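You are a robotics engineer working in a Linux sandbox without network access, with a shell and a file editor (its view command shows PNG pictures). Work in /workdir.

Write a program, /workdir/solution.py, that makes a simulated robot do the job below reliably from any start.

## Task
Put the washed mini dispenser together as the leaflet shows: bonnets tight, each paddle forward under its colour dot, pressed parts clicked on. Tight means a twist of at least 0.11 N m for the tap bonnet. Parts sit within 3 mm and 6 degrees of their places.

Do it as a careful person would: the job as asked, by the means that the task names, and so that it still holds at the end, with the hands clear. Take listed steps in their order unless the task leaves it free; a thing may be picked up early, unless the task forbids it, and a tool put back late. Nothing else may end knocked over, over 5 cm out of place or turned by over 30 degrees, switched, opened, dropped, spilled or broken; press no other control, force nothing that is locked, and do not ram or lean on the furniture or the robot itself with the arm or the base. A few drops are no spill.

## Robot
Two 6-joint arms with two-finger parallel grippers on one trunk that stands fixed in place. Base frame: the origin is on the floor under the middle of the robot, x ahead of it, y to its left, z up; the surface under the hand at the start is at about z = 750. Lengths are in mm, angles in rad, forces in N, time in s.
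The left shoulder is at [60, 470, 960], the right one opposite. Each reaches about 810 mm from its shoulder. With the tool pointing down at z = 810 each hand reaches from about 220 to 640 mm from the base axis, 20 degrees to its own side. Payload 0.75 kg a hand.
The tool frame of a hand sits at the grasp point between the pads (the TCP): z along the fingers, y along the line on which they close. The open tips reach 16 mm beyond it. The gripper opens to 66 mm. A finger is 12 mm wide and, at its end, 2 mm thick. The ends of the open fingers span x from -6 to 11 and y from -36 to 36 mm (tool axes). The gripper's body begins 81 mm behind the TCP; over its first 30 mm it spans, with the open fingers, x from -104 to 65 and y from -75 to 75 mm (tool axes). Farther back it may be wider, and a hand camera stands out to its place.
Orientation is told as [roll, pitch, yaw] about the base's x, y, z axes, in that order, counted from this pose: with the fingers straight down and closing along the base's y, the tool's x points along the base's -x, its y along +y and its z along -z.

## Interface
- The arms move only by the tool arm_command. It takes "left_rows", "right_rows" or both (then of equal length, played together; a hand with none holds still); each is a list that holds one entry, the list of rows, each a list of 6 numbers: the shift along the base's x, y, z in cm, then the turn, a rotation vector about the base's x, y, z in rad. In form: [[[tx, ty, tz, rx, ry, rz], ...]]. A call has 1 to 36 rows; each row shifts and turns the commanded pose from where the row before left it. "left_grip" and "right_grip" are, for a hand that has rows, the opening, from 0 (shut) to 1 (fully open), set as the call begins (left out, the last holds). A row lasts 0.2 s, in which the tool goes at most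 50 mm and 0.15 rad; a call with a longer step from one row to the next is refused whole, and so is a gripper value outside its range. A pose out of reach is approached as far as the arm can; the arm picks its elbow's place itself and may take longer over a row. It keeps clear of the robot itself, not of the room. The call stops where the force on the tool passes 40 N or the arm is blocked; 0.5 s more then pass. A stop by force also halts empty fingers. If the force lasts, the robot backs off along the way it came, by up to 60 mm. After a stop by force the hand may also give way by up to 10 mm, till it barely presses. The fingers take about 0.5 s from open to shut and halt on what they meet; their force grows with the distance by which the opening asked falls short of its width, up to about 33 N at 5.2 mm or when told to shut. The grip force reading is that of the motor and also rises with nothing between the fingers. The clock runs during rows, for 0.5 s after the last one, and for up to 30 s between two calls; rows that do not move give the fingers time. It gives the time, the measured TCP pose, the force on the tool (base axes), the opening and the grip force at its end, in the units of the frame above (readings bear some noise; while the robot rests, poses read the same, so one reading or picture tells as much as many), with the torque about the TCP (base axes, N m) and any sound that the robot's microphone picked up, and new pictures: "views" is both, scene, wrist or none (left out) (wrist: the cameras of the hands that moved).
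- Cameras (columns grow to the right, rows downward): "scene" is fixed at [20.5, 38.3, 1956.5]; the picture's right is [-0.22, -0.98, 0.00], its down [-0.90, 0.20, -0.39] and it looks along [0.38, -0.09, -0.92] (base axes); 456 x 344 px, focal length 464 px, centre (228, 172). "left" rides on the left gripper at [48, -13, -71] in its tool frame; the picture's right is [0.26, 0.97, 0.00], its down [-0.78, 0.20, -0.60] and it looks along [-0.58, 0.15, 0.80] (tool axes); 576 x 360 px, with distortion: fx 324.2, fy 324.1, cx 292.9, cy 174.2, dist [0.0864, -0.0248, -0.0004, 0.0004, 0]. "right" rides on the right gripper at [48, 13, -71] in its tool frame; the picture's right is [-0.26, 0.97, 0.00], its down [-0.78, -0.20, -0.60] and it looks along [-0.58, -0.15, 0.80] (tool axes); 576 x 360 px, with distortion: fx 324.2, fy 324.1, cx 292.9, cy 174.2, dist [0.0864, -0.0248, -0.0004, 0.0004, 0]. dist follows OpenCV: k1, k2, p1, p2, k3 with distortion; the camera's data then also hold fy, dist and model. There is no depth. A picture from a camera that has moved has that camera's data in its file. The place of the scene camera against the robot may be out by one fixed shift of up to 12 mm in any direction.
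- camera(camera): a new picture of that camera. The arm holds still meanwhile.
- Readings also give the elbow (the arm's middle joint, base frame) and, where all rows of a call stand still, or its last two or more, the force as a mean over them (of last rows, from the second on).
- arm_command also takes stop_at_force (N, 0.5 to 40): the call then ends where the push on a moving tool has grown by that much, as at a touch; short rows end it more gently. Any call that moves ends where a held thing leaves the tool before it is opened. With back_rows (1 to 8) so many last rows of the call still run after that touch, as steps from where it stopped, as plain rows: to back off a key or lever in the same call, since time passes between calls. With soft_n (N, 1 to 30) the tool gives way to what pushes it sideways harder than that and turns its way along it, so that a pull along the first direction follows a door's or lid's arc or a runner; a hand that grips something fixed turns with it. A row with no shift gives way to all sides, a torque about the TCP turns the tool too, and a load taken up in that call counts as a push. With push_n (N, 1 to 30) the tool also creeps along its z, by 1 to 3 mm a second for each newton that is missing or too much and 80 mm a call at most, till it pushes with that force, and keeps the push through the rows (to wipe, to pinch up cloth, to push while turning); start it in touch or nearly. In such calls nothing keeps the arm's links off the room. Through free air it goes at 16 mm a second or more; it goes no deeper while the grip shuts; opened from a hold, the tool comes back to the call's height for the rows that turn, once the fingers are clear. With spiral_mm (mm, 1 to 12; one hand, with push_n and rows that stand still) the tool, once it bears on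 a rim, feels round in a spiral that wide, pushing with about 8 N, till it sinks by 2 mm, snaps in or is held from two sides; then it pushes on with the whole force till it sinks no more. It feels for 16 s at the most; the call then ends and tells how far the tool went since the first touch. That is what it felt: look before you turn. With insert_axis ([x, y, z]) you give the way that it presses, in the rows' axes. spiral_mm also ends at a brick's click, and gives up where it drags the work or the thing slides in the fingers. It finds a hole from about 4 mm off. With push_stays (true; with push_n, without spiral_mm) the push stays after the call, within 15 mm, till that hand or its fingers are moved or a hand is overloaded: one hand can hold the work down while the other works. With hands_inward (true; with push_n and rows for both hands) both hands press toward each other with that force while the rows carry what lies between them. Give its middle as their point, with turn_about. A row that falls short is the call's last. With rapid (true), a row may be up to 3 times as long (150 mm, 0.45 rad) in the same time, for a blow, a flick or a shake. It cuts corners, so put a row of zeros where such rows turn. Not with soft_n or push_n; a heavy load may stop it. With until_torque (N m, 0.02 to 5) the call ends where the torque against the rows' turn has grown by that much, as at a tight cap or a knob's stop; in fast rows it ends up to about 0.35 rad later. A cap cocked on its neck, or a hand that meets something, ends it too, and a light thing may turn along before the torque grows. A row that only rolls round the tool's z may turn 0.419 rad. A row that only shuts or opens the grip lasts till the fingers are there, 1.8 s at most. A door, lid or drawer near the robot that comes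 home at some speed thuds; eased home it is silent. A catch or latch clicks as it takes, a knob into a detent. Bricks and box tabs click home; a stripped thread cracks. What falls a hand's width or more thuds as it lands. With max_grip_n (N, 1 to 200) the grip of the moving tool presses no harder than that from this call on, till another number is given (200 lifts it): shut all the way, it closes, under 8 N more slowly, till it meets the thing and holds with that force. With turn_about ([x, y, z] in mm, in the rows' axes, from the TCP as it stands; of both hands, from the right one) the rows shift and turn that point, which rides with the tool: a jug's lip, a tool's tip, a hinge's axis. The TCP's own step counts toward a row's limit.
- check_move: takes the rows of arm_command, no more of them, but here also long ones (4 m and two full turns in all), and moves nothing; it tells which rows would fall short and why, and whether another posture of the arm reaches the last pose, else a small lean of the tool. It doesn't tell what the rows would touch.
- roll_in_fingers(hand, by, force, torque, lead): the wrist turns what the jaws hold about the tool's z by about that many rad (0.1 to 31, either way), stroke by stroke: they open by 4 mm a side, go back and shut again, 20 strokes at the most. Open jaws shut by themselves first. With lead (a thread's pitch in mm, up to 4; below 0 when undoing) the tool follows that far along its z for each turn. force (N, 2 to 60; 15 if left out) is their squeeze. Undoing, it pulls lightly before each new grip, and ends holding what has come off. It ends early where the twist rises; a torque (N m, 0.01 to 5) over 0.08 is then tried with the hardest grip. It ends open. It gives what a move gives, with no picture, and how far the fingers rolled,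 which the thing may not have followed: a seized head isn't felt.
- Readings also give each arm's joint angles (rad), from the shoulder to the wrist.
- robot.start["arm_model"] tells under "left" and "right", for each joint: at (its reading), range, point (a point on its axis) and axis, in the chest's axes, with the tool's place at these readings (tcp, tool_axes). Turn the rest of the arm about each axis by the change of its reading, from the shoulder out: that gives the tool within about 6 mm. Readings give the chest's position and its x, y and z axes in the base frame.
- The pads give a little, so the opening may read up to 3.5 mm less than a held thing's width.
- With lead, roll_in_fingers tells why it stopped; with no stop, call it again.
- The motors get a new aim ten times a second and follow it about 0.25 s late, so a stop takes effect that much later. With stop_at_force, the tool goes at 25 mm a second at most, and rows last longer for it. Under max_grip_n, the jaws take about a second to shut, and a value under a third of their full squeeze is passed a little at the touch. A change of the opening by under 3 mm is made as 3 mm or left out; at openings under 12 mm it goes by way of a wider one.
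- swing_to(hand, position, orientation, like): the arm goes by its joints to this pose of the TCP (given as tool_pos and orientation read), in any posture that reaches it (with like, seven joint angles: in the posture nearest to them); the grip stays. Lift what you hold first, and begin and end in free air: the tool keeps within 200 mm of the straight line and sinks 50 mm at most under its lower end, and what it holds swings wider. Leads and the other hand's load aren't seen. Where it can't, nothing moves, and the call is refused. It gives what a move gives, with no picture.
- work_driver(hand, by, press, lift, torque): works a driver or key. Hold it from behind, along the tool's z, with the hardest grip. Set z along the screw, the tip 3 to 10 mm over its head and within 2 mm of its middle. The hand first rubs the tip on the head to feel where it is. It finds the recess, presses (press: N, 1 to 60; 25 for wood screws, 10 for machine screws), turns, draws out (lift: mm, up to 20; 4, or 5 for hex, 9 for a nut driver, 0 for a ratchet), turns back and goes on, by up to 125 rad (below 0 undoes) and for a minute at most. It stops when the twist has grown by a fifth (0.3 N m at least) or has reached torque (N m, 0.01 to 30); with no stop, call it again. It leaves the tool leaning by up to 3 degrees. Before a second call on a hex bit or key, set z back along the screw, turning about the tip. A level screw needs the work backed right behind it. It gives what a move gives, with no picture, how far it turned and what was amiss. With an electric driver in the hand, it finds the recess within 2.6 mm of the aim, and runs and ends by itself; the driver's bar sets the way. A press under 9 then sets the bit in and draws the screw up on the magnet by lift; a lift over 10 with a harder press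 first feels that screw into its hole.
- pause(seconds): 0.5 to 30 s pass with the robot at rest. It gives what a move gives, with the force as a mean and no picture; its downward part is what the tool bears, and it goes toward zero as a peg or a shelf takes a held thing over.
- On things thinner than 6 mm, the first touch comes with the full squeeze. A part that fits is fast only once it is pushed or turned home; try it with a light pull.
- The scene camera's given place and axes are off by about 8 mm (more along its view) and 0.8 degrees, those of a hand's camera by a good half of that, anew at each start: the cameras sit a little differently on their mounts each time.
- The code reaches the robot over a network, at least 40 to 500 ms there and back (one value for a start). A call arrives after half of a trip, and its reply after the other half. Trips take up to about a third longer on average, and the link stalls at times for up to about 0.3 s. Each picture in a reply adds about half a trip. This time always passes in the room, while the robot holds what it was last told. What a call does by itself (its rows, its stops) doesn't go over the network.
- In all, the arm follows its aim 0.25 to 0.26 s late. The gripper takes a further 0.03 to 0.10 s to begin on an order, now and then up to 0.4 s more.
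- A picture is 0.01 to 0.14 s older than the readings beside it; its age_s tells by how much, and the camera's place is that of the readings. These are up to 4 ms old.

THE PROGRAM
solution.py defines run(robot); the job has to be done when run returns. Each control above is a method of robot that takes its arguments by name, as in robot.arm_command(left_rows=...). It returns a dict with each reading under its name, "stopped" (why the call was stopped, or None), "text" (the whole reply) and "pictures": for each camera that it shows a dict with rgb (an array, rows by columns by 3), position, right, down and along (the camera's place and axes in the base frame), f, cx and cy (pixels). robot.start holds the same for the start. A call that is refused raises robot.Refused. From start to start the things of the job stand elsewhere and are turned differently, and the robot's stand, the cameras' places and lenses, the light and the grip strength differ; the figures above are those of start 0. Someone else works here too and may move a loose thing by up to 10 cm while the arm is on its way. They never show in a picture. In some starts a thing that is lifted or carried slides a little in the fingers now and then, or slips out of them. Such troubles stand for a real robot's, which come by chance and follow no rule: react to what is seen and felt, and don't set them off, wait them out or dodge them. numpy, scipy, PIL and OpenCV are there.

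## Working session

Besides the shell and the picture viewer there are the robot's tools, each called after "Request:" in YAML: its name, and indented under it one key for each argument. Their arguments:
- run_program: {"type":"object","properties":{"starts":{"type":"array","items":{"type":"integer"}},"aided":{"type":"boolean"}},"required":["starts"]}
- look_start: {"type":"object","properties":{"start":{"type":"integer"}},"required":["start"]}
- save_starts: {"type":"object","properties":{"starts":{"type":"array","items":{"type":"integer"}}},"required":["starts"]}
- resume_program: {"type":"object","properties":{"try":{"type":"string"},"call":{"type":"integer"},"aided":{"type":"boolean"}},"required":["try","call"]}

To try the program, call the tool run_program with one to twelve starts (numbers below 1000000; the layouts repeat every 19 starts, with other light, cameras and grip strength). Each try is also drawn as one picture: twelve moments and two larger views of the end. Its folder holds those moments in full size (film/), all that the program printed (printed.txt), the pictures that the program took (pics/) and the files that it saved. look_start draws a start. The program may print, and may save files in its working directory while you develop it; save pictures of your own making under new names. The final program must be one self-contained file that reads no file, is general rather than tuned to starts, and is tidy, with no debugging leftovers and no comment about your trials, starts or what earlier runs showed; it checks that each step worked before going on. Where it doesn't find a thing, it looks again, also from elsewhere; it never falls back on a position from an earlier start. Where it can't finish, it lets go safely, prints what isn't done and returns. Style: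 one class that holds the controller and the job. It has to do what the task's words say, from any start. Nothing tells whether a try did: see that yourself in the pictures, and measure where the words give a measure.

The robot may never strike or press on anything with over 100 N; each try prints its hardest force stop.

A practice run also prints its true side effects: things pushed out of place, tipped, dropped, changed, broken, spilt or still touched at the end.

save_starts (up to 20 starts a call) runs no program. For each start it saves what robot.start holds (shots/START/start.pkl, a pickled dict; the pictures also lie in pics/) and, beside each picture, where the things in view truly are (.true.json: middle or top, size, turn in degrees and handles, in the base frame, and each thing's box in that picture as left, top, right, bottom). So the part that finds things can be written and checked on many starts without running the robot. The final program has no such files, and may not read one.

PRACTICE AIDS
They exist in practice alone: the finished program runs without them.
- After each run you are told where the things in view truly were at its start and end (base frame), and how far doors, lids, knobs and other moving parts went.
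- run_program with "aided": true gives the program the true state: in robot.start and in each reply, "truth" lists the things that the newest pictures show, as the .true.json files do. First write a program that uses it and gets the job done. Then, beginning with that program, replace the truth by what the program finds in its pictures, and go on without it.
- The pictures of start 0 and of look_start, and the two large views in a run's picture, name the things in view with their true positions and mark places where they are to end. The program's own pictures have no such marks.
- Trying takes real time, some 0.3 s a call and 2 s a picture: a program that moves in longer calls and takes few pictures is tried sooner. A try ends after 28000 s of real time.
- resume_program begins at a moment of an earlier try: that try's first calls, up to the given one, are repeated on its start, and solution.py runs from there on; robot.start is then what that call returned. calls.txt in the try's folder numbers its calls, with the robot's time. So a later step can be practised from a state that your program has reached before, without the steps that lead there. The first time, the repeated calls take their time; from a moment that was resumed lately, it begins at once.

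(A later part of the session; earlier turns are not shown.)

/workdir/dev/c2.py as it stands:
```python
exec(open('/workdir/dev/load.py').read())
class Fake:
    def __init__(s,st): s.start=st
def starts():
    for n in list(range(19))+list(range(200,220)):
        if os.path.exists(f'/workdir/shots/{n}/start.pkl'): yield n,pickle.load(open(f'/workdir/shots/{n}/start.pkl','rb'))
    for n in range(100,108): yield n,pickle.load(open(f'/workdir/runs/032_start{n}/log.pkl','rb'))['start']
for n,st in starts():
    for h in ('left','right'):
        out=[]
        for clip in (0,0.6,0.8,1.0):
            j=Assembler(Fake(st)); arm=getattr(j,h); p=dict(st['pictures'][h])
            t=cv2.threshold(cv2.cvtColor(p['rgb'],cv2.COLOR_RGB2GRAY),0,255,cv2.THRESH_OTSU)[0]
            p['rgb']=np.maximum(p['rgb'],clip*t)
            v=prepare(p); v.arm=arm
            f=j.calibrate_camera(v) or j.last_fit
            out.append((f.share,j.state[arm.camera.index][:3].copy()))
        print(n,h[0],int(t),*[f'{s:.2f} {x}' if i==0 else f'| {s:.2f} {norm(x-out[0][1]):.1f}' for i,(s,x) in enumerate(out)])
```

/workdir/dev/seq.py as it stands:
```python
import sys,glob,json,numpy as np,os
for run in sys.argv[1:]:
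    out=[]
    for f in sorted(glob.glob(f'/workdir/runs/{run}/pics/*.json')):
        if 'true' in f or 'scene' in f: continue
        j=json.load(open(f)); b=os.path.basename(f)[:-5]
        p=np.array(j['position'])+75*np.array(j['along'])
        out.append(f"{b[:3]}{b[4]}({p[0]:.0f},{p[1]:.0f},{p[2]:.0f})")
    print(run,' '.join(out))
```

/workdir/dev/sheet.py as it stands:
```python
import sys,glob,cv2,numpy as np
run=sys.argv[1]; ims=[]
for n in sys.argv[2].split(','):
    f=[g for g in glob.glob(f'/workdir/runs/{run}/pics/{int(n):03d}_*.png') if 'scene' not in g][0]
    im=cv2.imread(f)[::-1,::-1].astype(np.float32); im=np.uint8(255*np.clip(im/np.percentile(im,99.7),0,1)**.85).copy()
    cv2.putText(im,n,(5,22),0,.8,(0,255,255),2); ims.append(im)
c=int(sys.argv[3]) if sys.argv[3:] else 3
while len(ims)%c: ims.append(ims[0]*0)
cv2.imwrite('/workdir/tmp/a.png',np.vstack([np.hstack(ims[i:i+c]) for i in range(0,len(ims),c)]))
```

```bash
cd /workdir && python3 dev/seq.py 041_start315 041_start318; ls -la runs/041_start315 runs/041_start318 runs/041_start320 runs/041_start321 | head -50; for s in 312 313 314 315 316 317 318 319 320 321 322 323; do stat -c '%y %n' runs/041_start$s/film.png; done
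```

```text
041_start315 000l(285,20,1070) 000r(296,-291,1135) 003l(294,448,1090) 005r(294,-449,1092) 009r(267,-70,1131) 012r(375,-169,1105) 015r(257,-102,1003) 018r(339,-179,1039) 020r(315,-112,1046) 023r(397,-395,927) 027r(271,-376,927) 030r(267,-468,927) 034l(339,36,1094) 036l(262,-16,1006) 039l(350,20,1064) 042l(296,243,926) 045l(320,340,925) 048l(522,285,853) 057l(523,283,842) 066l(272,-9,840) 070r(256,-28,845) 078r(261,-23,835) 081r(484,-97,989) 084r(486,-95,972) 092r(484,-97,1003) 102r(483,-97,995) 107l(348,174,841) 115l(346,175,827) 123l(272,-10,829) 128r(248,-23,831) 136r(257,-22,821) 139r(482,-98,1013) 142r(483,-98,994) 149r(480,-98,1021) 152l(338,304,850) 160l(337,305,838) 168l(304,-7,837) 173r(286,-31,841) 181r(291,-26,829) 183r(483,-97,1032) 186r(483,-96,1011) 196r(482,-97,1034) 200l(443,293,838) 202l(384,326,918) 204l(341,278,918) 206l(331,378,918) 208l(364,309,840) 216l(362,310,828) 224l(305,1,832) 228r(273,-2,825) 235r(284,-7,820) 237r(538,-174,1047) 240r(540,-172,1030) 253r(535,-175,1054) 255r(492,-381,839) 263r(496,-382,828) 265r(307,-96,831) 268r(308,-93,813) 277r(307,-95,828) 283r(288,-91,809) 286r(420,-377,841) 293r(421,-377,832) 300r(422,-377,835) 302r(420,-377,843) 308r(419,-377,834) 316r(300,-37,811) 320r(246,-24,823) 327r(259,-25,817) 329r(334,-92,837) 332r(334,-92,816) 342r(327,-92,842) 344r(233,-170,965) 346r(383,-170,1114) 348r(367,-262,868) 355r(367,-264,855) 357r(357,-46,1010) 361r(359,-44,990) 368r(360,-42,1009) 370r(304,-262,868) 376r(303,-263,856) 378r(357,-143,1011) 382r(357,-140,992) 390r(359,-139,1009) 392r(305,-298,835) 398r(304,-305,825) 401r(358,-49,1014) 404r(358,-49,995) 413r(359,-50,1000) 415r(364,-312,838) 421r(363,-313,826) 424r(357,-141,1018) 427r(360,-141,996) 435r(362,-138,1004) 437r(373,-375,840) 444r(370,-373,830) 448r(355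,-48,994) 451r(357,-46,974) 457r(356,-46,998) 459r(358,-44,982) 470r(359,-43,955) 482r(356,-44,953) 492r(355,-45,953) 500r(355,-46,952) 503r(355,-46,953) 506r(355,-47,953) 510r(355,-48,953) 514r(311,-355,839) 520r(306,-360,830) 523r(352,-148,996) 526r(353,-146,975) 542r(355,-147,998) 544r(315,-186,1047) 546r(291,-213,1017) 548r(308,-192,919) 550r(257,-253,920) 552r(267,-141,919) 554r(332,-218,891) 556r(398,-392,926) 558r(270,-377,925) 561r(266,-468,926) 563r(211,-384,926) 565r(274,-345,926) 567r(427,-467,926) 569r(429,-333,925) 571r(349,-371,925) 573r(388,-466,926) 575r(233,-211,916) 577r(242,-106,916) 579r(322,-546,916) 582l(294,243,923) 584l(320,340,923) 586l(426,357,925) 588l(437,230,924) 590l(253,356,923) 593l(361,227,925) 595l(251,307,924) 597l(441,187,924) 599l(500,278,924) 601l(342,426,914) 603l(369,155,914) 605l(232,185,914)
041_start318 000l(285,7,1069) 000r(323,-300,1125) 003l(294,449,1092) 005r(294,-448,1092) 008r(273,-67,1124) 011r(466,-166,1101) 014r(365,-82,996) 017r(427,-166,1031) 019r(415,-100,1038) 022r(504,-388,918) 025r(375,-369,918) 028r(374,-465,918) 030r(314,-372,919) 035l(413,29,1073) 037l(342,-53,1018) 040l(419,21,1053) 043l(386,221,929) 045l(417,322,929) 049l(571,159,845) 056l(580,154,835) 066l(343,-16,835) 070r(333,-30,837) 077r(350,-30,828) 081r(582,-99,984) 084r(582,-96,965) 090r(578,-98,997) 100r(581,-98,988) 104l(442,165,839) 110l(443,163,828) 118l(355,-9,832) 122r(334,-5,823) 130r(347,-13,813) 133r(579,-100,1006) 136r(581,-99,987) 144r(574,-101,1013) 148l(437,290,850) 154l(438,292,837) 162l(354,-7,836) 166r(326,-11,829) 174r(346,-16,825) 176r(576,-103,1025) 179r(577,-102,1008) 190r(572,-106,1024) 194l(547,287,837) 199l(549,285,829) 207l(355,-7,829) 211r(323,-10,814) 218r(345,-16,810) 220r(637,-178,1041) 224r(638,-176,1026) 236r(633,-182,1045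) 239r(594,-381,837) 245r(596,-380,827) 248r(407,-95,831) 251r(408,-93,811) 261r(408,-91,842) 267r(391,-93,813) 272r(392,-93,811) 275r(524,-374,844) 281r(522,-374,832) 288r(320,-22,822) 291r(296,-21,822) 297r(309,-21,813) 299r(433,-97,833) 302r(433,-100,813) 311r(427,-99,839) 313r(421,-98,843) 318r(435,-101,836) 326r(302,-24,815) 329r(284,-74,866) 331r(329,-146,956) 333r(459,-173,1090) 335r(295,-22,821) 340r(310,-23,816) 343r(434,-97,837) 346r(437,-93,818) 355r(429,-91,843) 357r(329,-143,957) 359r(458,-175,1090) 365r(391,-92,813) 367r(455,-253,860) 373r(462,-258,850) 375r(452,-53,1005) 378r(453,-51,987) 389r(451,-54,1001) 391r(409,-259,868) 397r(407,-259,855) 399r(457,-141,1010) 402r(458,-139,990) 411r(461,-139,1007) 413r(455,-288,832) 419r(463,-296,823) 421r(453,-51,1012) 424r(454,-49,994) 437r(452,-51,1001) 439r(406,-308,840) 446r(404,-310,827) 448r(455,-141,1016) 452r(455,-140,994) 464r(458,-139,995) 466r(455,-350,837) 472r(460,-360,826) 474r(452,-53,991) 478r(455,-50,976) 487r(452,-55,992) 489r(455,-54,978) 501r(457,-54,953) 512r(456,-55,952) 524r(455,-54,951) 534r(455,-54,949) 538r(456,-54,949) 543r(457,-54,949) 546r(454,-54,949) 550r(403,-363,844) 556r(401,-364,832) 558r(455,-140,998) 561r(455,-139,979) 571r(457,-139,995) 573r(456,-141,977) 577r(451,-423,839) 583r(452,-423,829) 590r(359,-15,828) 592r(345,-25,831) 598r(351,-22,818) 601r(452,-43,1010) 604r(453,-43,990) 612r(454,-41,1001) 614r(448,-480,838) 621r(448,-481,826) 623r(457,-138,1015) 626r(458,-137,995) 643r(458,-136,1014) 645r(444,-140,1027) 652r(447,-140,1017) 654r(461,-138,1018) 657r(463,-138,997) 673r(461,-138,1009) 675r(444,-138,1028) 681r(447,-139,1018) 683r(461,-139,1017) 686r(462,-138,996) 704r(461,-138,1009) 706r(445,-135,1027) 711r(448,-136,1015) 713r(460,-139,1017) 716r(462,-138,995) 733r(463,-139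,1012) 735r(446,-138,1028) 742r(449,-139,1016) 744r(460,-138,1017) 747r(462,-137,996) 764r(462,-137,1005) 766r(445,-137,1027) 772r(446,-138,1017) 774r(462,-139,1017) 777r(463,-138,995) 796r(462,-140,1005) 798r(444,-137,1027) 804r(447,-137,1015) 806r(458,-139,1016) 809r(461,-138,994) 830r(460,-140,1006) 832r(443,-138,1027) 837r(446,-138,1018) 839r(463,-141,1018) 842r(462,-141,997) 860r(463,-140,1008) 862r(406,-172,1054) 864r(382,-194,1025) 867r(445,-139,1025) 873r(447,-139,1013) 875r(464,-140,1014) 878r(464,-138,992) 894r(464,-138,1003) 896r(444,-137,1019) 903r(449,-139,1011) 905r(462,-139,1015) 908r(462,-137,991) 928r(461,-139,1004) 930r(445,-137,1028) 936r(448,-139,1018) 938r(459,-141,1018) 941r(462,-139,998) 961r(464,-139,1014) 963r(446,-138,1027) 970r(449,-138,1017) 972r(462,-140,1017) 975r(462,-139,997) 993r(464,-140,1012)
runs/041_start315:
total 1356
drwxr-xr-x   4 agent agent    4096 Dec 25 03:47 .
drwxr-xr-x 122 agent agent    4096 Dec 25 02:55 ..
-rw-r--r--   1 agent agent   13049 Jan  1  1970 calls.txt
drwxr-xr-x   2 agent agent    4096 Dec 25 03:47 film
-rw-r--r--   1 agent agent 1246088 Jan  1  1970 film.png
drwxr-xr-x   2 agent agent   12288 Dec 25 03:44 pics
-rw-r--r--   1 agent agent      42 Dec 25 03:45 printed.txt
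-rw-r--r--   1 agent agent   93885 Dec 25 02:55 solution.py

runs/041_start318:
total 1500
drwxr-xr-x   4 agent agent    4096 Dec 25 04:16 .
drwxr-xr-x 122 agent agent    4096 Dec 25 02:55 ..
-rw-r--r--   1 agent agent   22555 Jan  1  1970 calls.txt
drwxr-xr-x   2 agent agent    4096 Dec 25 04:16 film
-rw-r--r--   1 agent agent 1380074 Jan  1  1970 film.png
drwxr-xr-x   2 agent agent   20480 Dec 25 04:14 pics
-rw-r--r--   1 agent agent      22 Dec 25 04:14 printed.txt
-rw-r--r--   1 agent agent   93885 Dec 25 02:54 solution.py

runs/041_start320:
total 1312
drwxr-xr-x   4 agent agent    4096 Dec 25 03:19 .
drwxr-xr-x 122 agent agent    4096 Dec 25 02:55 ..
-rw-r--r--   1 agent agent    7801 Jan  1  1970 calls.txt
drwxr-xr-x   2 agent agent    4096 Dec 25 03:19 film
-rw-r--r--   1 agent agent 1219428 Jan  1  1970 film.png
drwxr-xr-x   2 agent agent    4096 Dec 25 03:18 pics
-rw-r--r--   1 agent agent      92 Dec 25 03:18 printed.txt
-rw-r--r--   1 agent agent   93885 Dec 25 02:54 solution.py

runs/041_start321:
total 1240
drwxr-xr-x   4 agent agent    4096 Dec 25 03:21 .
drwxr-xr-x 122 agent agent    4096 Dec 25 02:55 ..
-rw-r--r--   1 agent agent    7537 Jan  1  1970 calls.txt
drwxr-xr-x   2 agent agent    4096 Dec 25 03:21 film
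-rw-r--r--   1 agent agent 1145207 Jan  1  1970 film.png
drwxr-xr-x   2 agent agent    4096 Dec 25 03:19 pics
-rw-r--r--   1 agent agent      50 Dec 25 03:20 printed.txt
-rw-r--r--   1 agent agent   93885 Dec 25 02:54 solution.py
1970-01-01 00:00:00.000000000 +0000 runs/041_start312/film.png
1970-01-01 00:00:00.000000000 +0000 runs/041_start313/film.png
1970-01-01 00:00:00.000000000 +0000 runs/041_start314/film.png
1970-01-01 00:00:00.000000000 +0000 runs/041_start315/film.png
1970-01-01 00:00:00.000000000 +0000 runs/041_start316/film.png
1970-01-01 00:00:00.000000000 +0000 runs/041_start317/film.png
1970-01-01 00:00:00.000000000 +0000 runs/041_start318/film.png
1970-01-01 00:00:00.000000000 +0000 runs/041_start319/film.png
1970-01-01 00:00:00.000000000 +0000 runs/041_start320/film.png
1970-01-01 00:00:00.000000000 +0000 runs/041_start321/film.png
1970-01-01 00:00:00.000000000 +0000 runs/041_start322/film.png
1970-01-01 00:00:00.000000000 +0000 runs/041_start323/film.png
```

```bash
cd /workdir && python3 dev/sheet.py 041_start321 331,345,356,359,372,030 3 && cp tmp/a.png tmp/s321.png && python3 dev/sheet.py 041_start320 262,269,278,282,289,291,299,301,384 3 && cp tmp/a.png tmp/s320.png && python3 dev/sheet.py 041_start315 514,520,523,526,542,544,546,448,451 3 && cp tmp/a.png tmp/s315.png && python3 dev/sheet.py 041_start318 550,556,558,561,571,573,623,643,487 3 && cp tmp/a.png tmp/s318.png; ls runs/041_start321/pics | grep -c png; sed -n 1,12p runs/041_start321/calls.txt
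```

```text
79
1 5.6 s arm_command
2 6.6 s arm_command
3 10.2 s arm_command
4 11.1 s arm_command
5 16.9 s arm_command
6 17.9 s arm_command
7 22.6 s arm_command
8 23.5 s arm_command
9 28.4 s arm_command
10 29.4 s arm_command
11 34.4 s arm_command
12 35.3 s arm_command
```

View /workdir/tmp/s321.png

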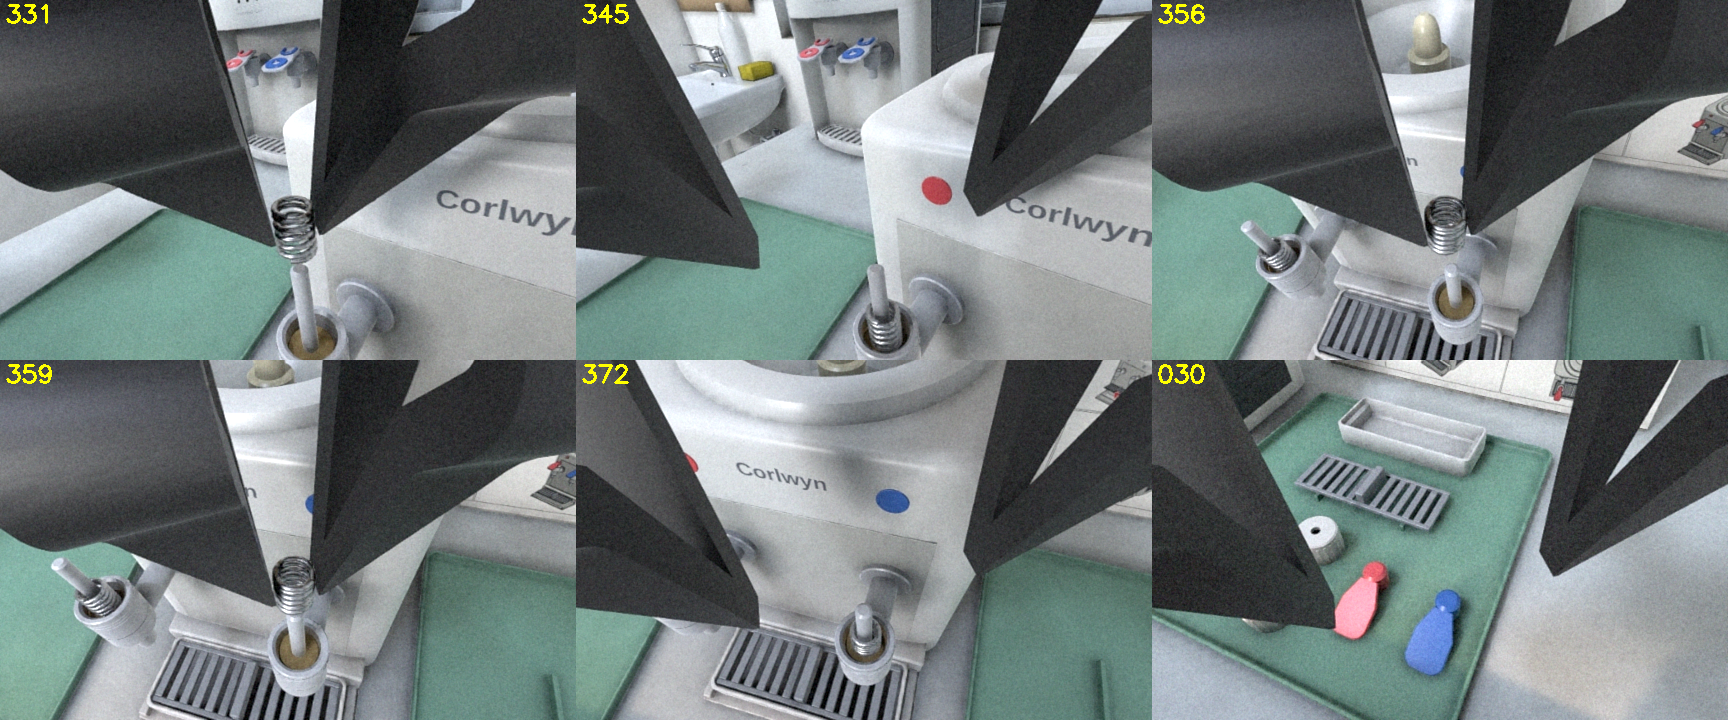

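View /workdir/tmp/s320.png

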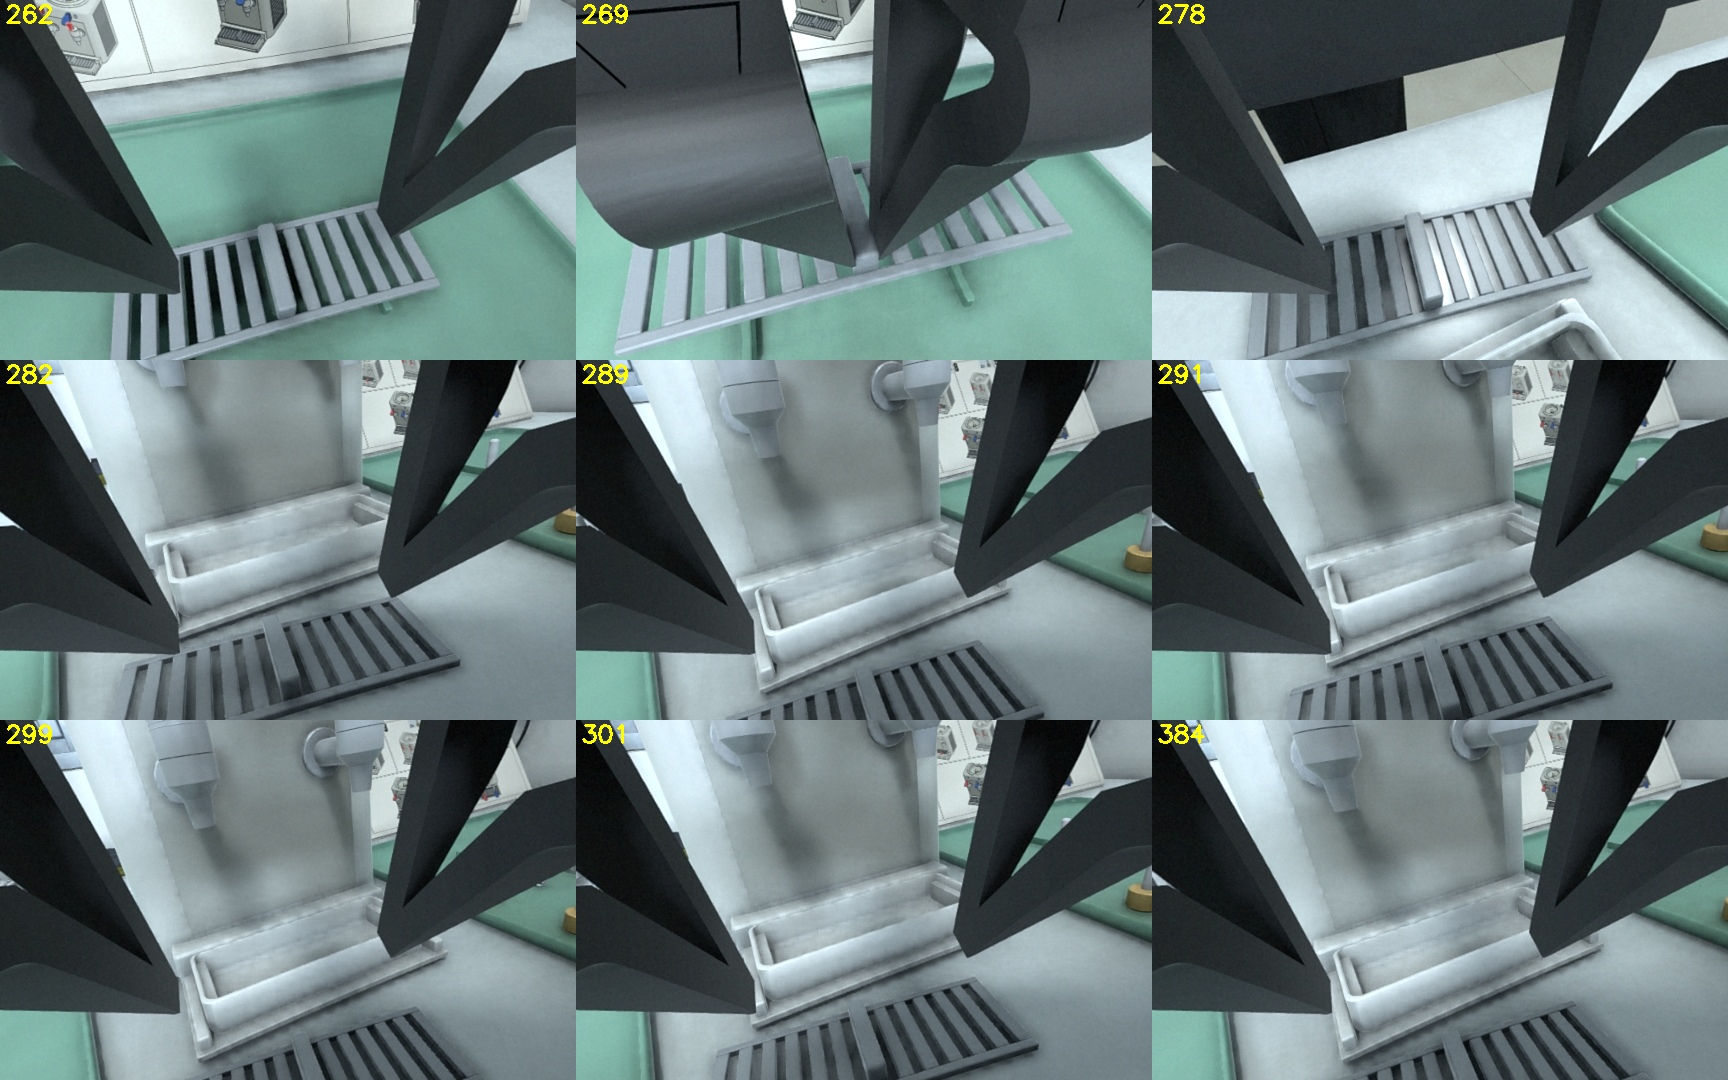

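View /workdir/tmp/s315.png

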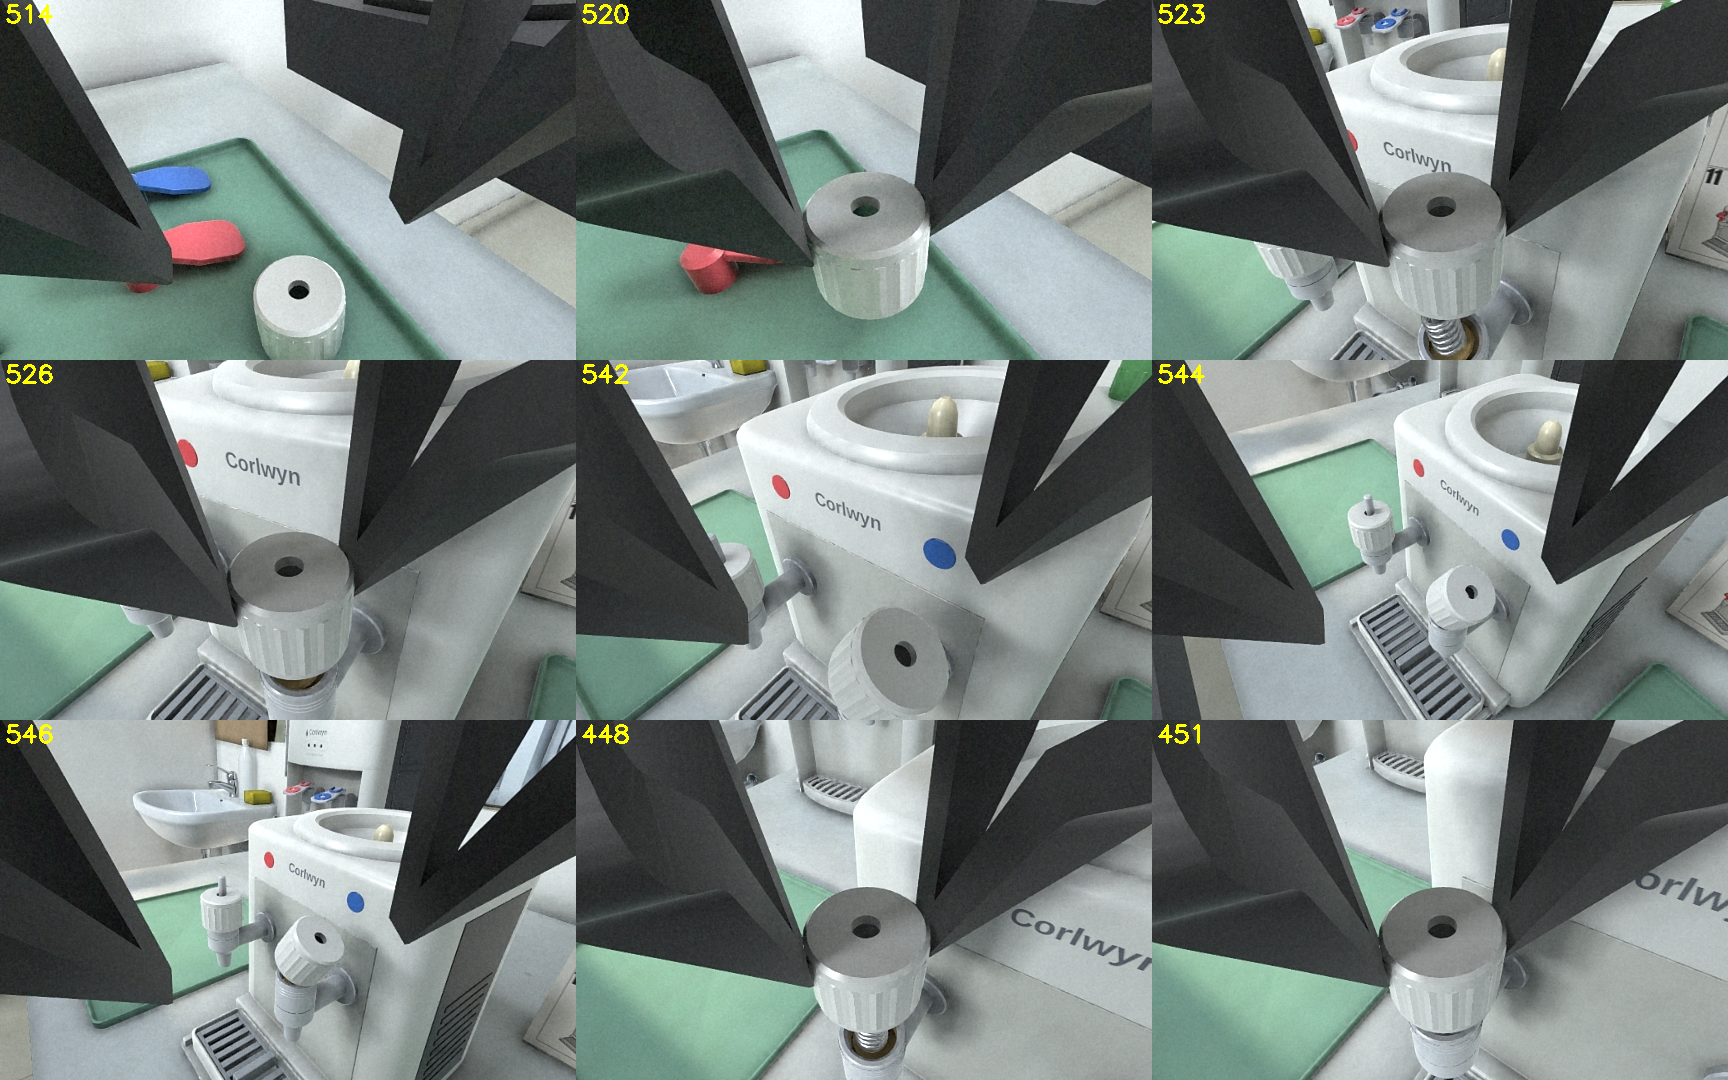

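View /workdir/tmp/s318.png

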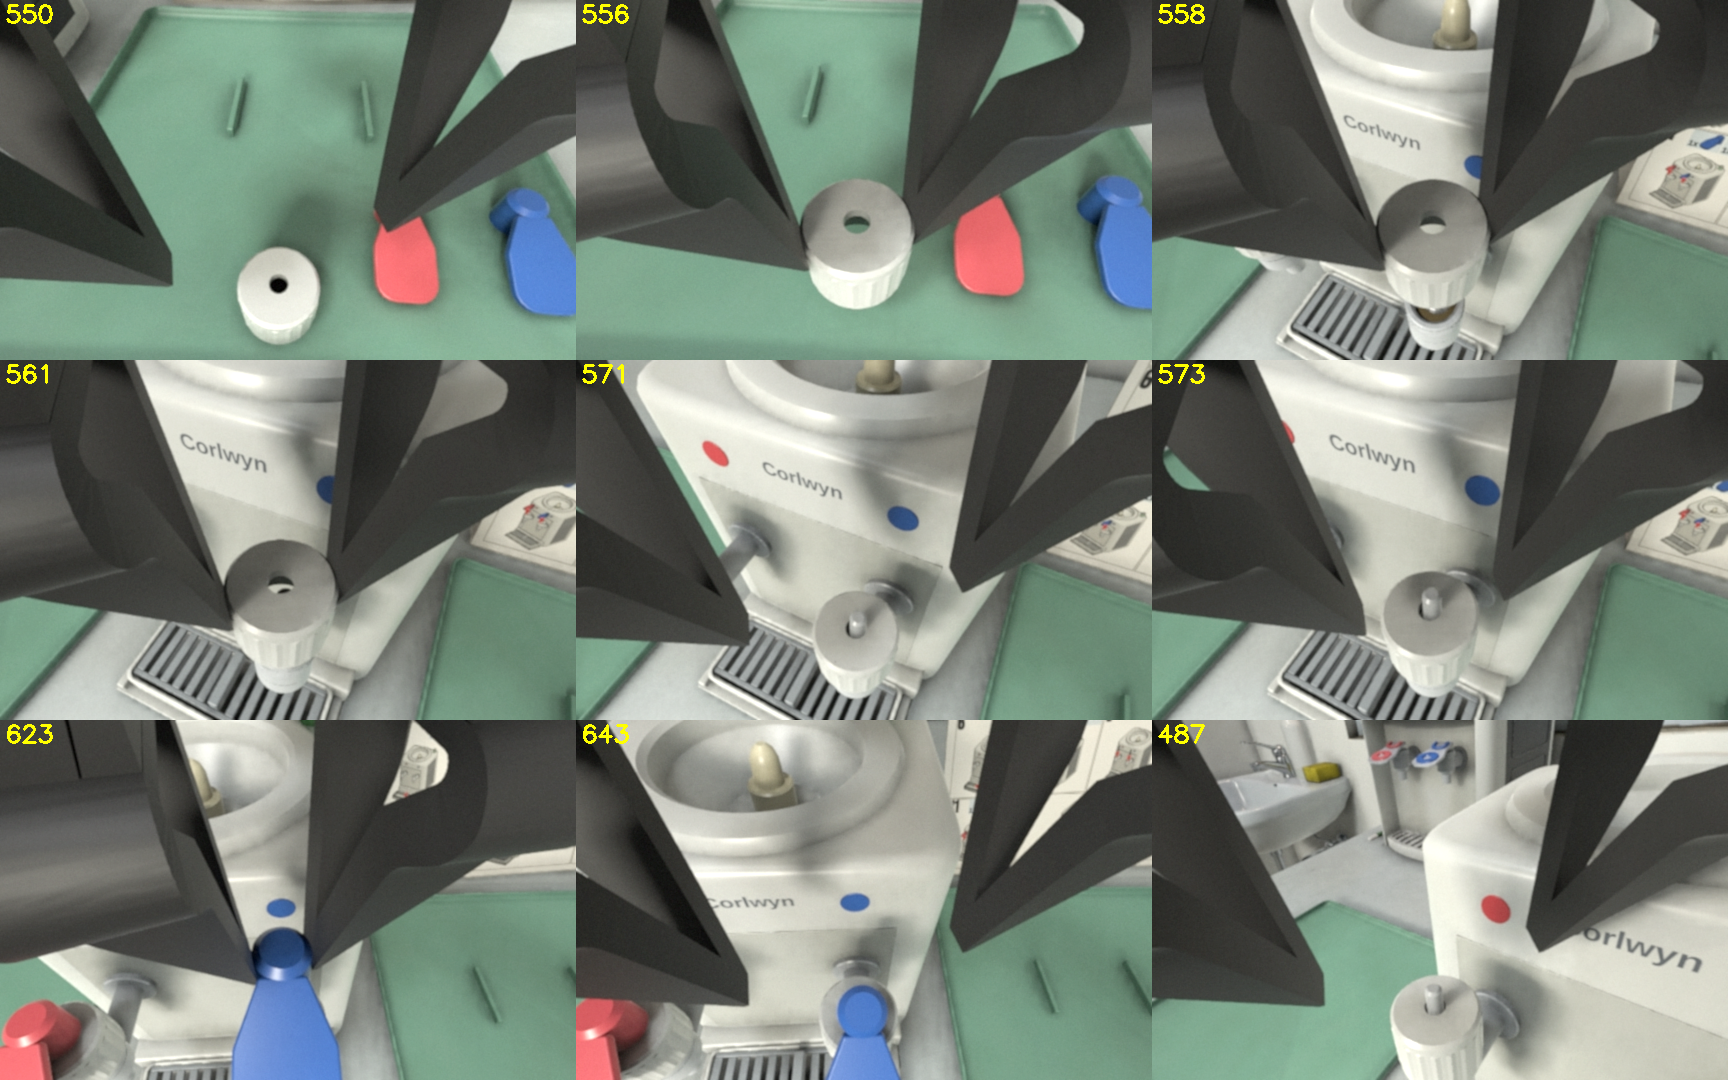

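```bash
cd /workdir && cat runs/041_start321/pics/372_right.json; echo; cat dev/load.py dev/g6.py | head -90; cat dev/xc.py; sed -n 215,275p runs/041_start320/calls.txt | awk '{printf "%s:%s ", $1,$2}'
```

```text
{"position": [339.6, -62.6, 1057.1], "right": [-0.2504, 0.9681, 0.0068], "down": [0.8118, 0.2061, 0.5465], "along": [0.5276, 0.1424, -0.8374], "f": 324.2, "cx": 292.9, "cy": 174.2, "fy": 324.1, "dist": [0.0864, -0.0248, -0.0004, 0.0004, 0], "model": "radial", "age_s": 0.035}
import sys,glob,pickle,time,os
os.environ.setdefault('OMP_NUM_THREADS','1')
sys.path.insert(0,'/workdir/dev')
SRC=''.join(open(f).read() for f in sorted(glob.glob('/workdir/src/[a-y]_*.py')))
open('/workdir/tmp/all.py','w').write(SRC)
exec(compile(SRC,'/workdir/tmp/all.py','exec'))
np.set_printoptions(linewidth=200,suppress=True,precision=2)
DG=np.array([1,1,1,57.3,57.3,57.3])
def overlay(view,items,box=None,scale=2,rot=True,gain=True,dots=True):
    """items: (shape, pose in camera, blockers)"""
    im=view.rgb.copy()
    if box is None: box=(0,0,576,360)
    x0,y0,x1,y1=[int(v) for v in box]; x0=max(x0,0);y0=max(y0,0)
    im=im[y0:y1,x0:x1]
    if gain: im=255*np.clip(im/np.percentile(im,99.7),0,1)**0.85
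    fr=view.free[y0:y1,x0:x1]; im[(fr==0)&(cv2.dilate(fr,np.ones((3,3)))>0)]=(255,160,0)
    im=cv2.resize(im.astype(np.uint8),None,fx=scale,fy=scale,interpolation=cv2.INTER_CUBIC)
    for sh,T,bl in items:
        P,_=outline(view,sh,T,bl,count=900,spacing=max(7/scale,1.2))
        for u in project(view,P): cv2.circle(im,np.int32(((u-[x0,y0]+.5)*scale-.5)*16),13,(255,0,255),-1,cv2.LINE_AA,4)
    return np.ascontiguousarray(im[::-1,::-1]) if rot else im
def zoom(view,sh,T,bl=(),size=380,pad=1.25,show=True):
    u=project(view,carried(T,sh.points)); c=(u.min(0)+u.max(0))/2; h=max((u.max(0)-u.min(0)).max()/2*pad,14)
    return overlay(view,[(sh,T,bl)] if show else [],(*(c-h),*(c+h)),size/(2*h))
def tile(L,cols,out='/workdir/tmp/a.png',labels=None):
    h=max(i.shape[0] for i in L); w=max(i.shape[1] for i in L)
    S=np.zeros(((len(L)+cols-1)//cols*h,cols*w,3),np.uint8)
    for i,im in enumerate(L):
        S[i//cols*h:i//cols*h+im.shape[0],i%cols*w:i%cols*w+im.shape[1]]=im
        if labels: cv2.putText(S,str(labels[i]),(i%cols*w+4,i//cols*h+16),0,0.5,(255,255,0),1)
    cv2.imwrite(out,S[...,::-1])
# search of one part in logged survey pictures
exec(open('/workdir/dev/c2.py').read().split('for n,st in starts')[0])
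def restore(st,p,skip):
    j=Assembler(Fake(st)); arm=getattr(j,p['h']); arm.width=p['width']; arm.joints=p['joints']
    arm.anchor=p['tool']; arm.camera.anchor=inv(p['tool'])@p['cam']; j.state[:]=0; j.cover*=1e-4
    arm.index=arm.index[:6]
    for i,T in p['things'].items():
        if j.things[i].name not in skip: j.put(j.things[i],T,doubts(.5,.5,.1,.1))
    j.put(j.surroundings,frame(p['things'][0][:3,3]),doubts(.1,.1,.1,.1))
    v=prepare(p['pic']); v.arm=arm; j.mask_fingers(v)
    bright = v.tint[v.smooth[..., 1] > np.median(v.smooth[..., 1])]
    return j,v
if __name__=='__main__':
  name=sys.argv[1]
  for run in sys.argv[2:]:
    log=pickle.load(open(f'/workdir/runs/{run}/log.pkl','rb')); st=log['start']
    P=[(i,p) for i,p in enumerate(log['pics']) if p['h']=='right' and p['tag']=='' and 1 in p['things']]
    W=[p for p in log['pics'] if p['h']=='right' and p['tag']=='' and 1 not in p['things']][2:]
    vs=[prepare(p['pic']) for p in W]; white=np.mean([np.median(v.tint[v.smooth[..., 1] > np.median(v.smooth[..., 1])],axis=0) for v in vs],0)
    for i,p in P:
        j,v=restore(st,p,[name]); v.arm.white=white; part=[q for q in j.parts if q.name==name][0]; t=time.time(); j.last_fit=None
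        ok=j.search(v,part); tr=[u for u in p['truth'] or [] if name in u['name']]
        print(run,i,ok,f'{time.time()-t:.1f}s',*( [f'{j.last_fit.share:.2f}',j.last_fit.count,j.where(part)[:3,3],round(heading(j.where(part)[:2,0])/DEG)] if ok else []),[(u['centre'],u['yaw']) for u in tr])
def steps_from(j, first, last=14):
    if all(j.do_step(seat) for seat in j.steps[first:last]): j.log('FINISHED')
    j.park(j.right); j.snap(j.right)
215:620.3 216:623.1 217:625.8 218:627.2 219:628.7 220:630.0 221:632.8 222:634.0 223:644.2 224:646.8 225:649.7 226:652.1 227:654.2 228:655.5 229:658.6 230:660.0 231:669.2 232:671.1 233:672.1 234:674.9 235:677.8 236:679.3 237:680.7 238:681.8 239:685.3 240:687.0 241:690.0 242:691.1 243:694.4 244:697.3 245:698.9 246:700.4 247:701.4 248:705.1 249:706.8 250:709.7 251:710.8 252:713.5 253:716.2 254:717.9 255:719.4 256:720.4 257:724.1 258:725.8 259:728.8 260:729.8 261:732.4 262:735.0 263:736.7 264:738.1 265:739.2 266:742.7 267:744.5 268:747.4 269:748.4 270:751.5 271:754.5 272:756.2 273:757.6 274:758.7 275:762.2 
```

Request:
save_starts:
  starts: [315,318,320,321,313]

```text
shots/315: start.pkl, pics/000_scene.true.json, pics/000_right.true.json, pics/000_left.true.json
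shots/318: start.pkl, pics/000_scene.true.json, pics/000_right.true.json, pics/000_left.true.json
shots/320: start.pkl, pics/000_scene.true.json, pics/000_right.true.json, pics/000_left.true.json
shots/321: start.pkl, pics/000_scene.true.json, pics/000_right.true.json, pics/000_left.true.json
shots/313: start.pkl, pics/000_scene.true.json, pics/000_right.true.json, pics/000_left.true.json
```

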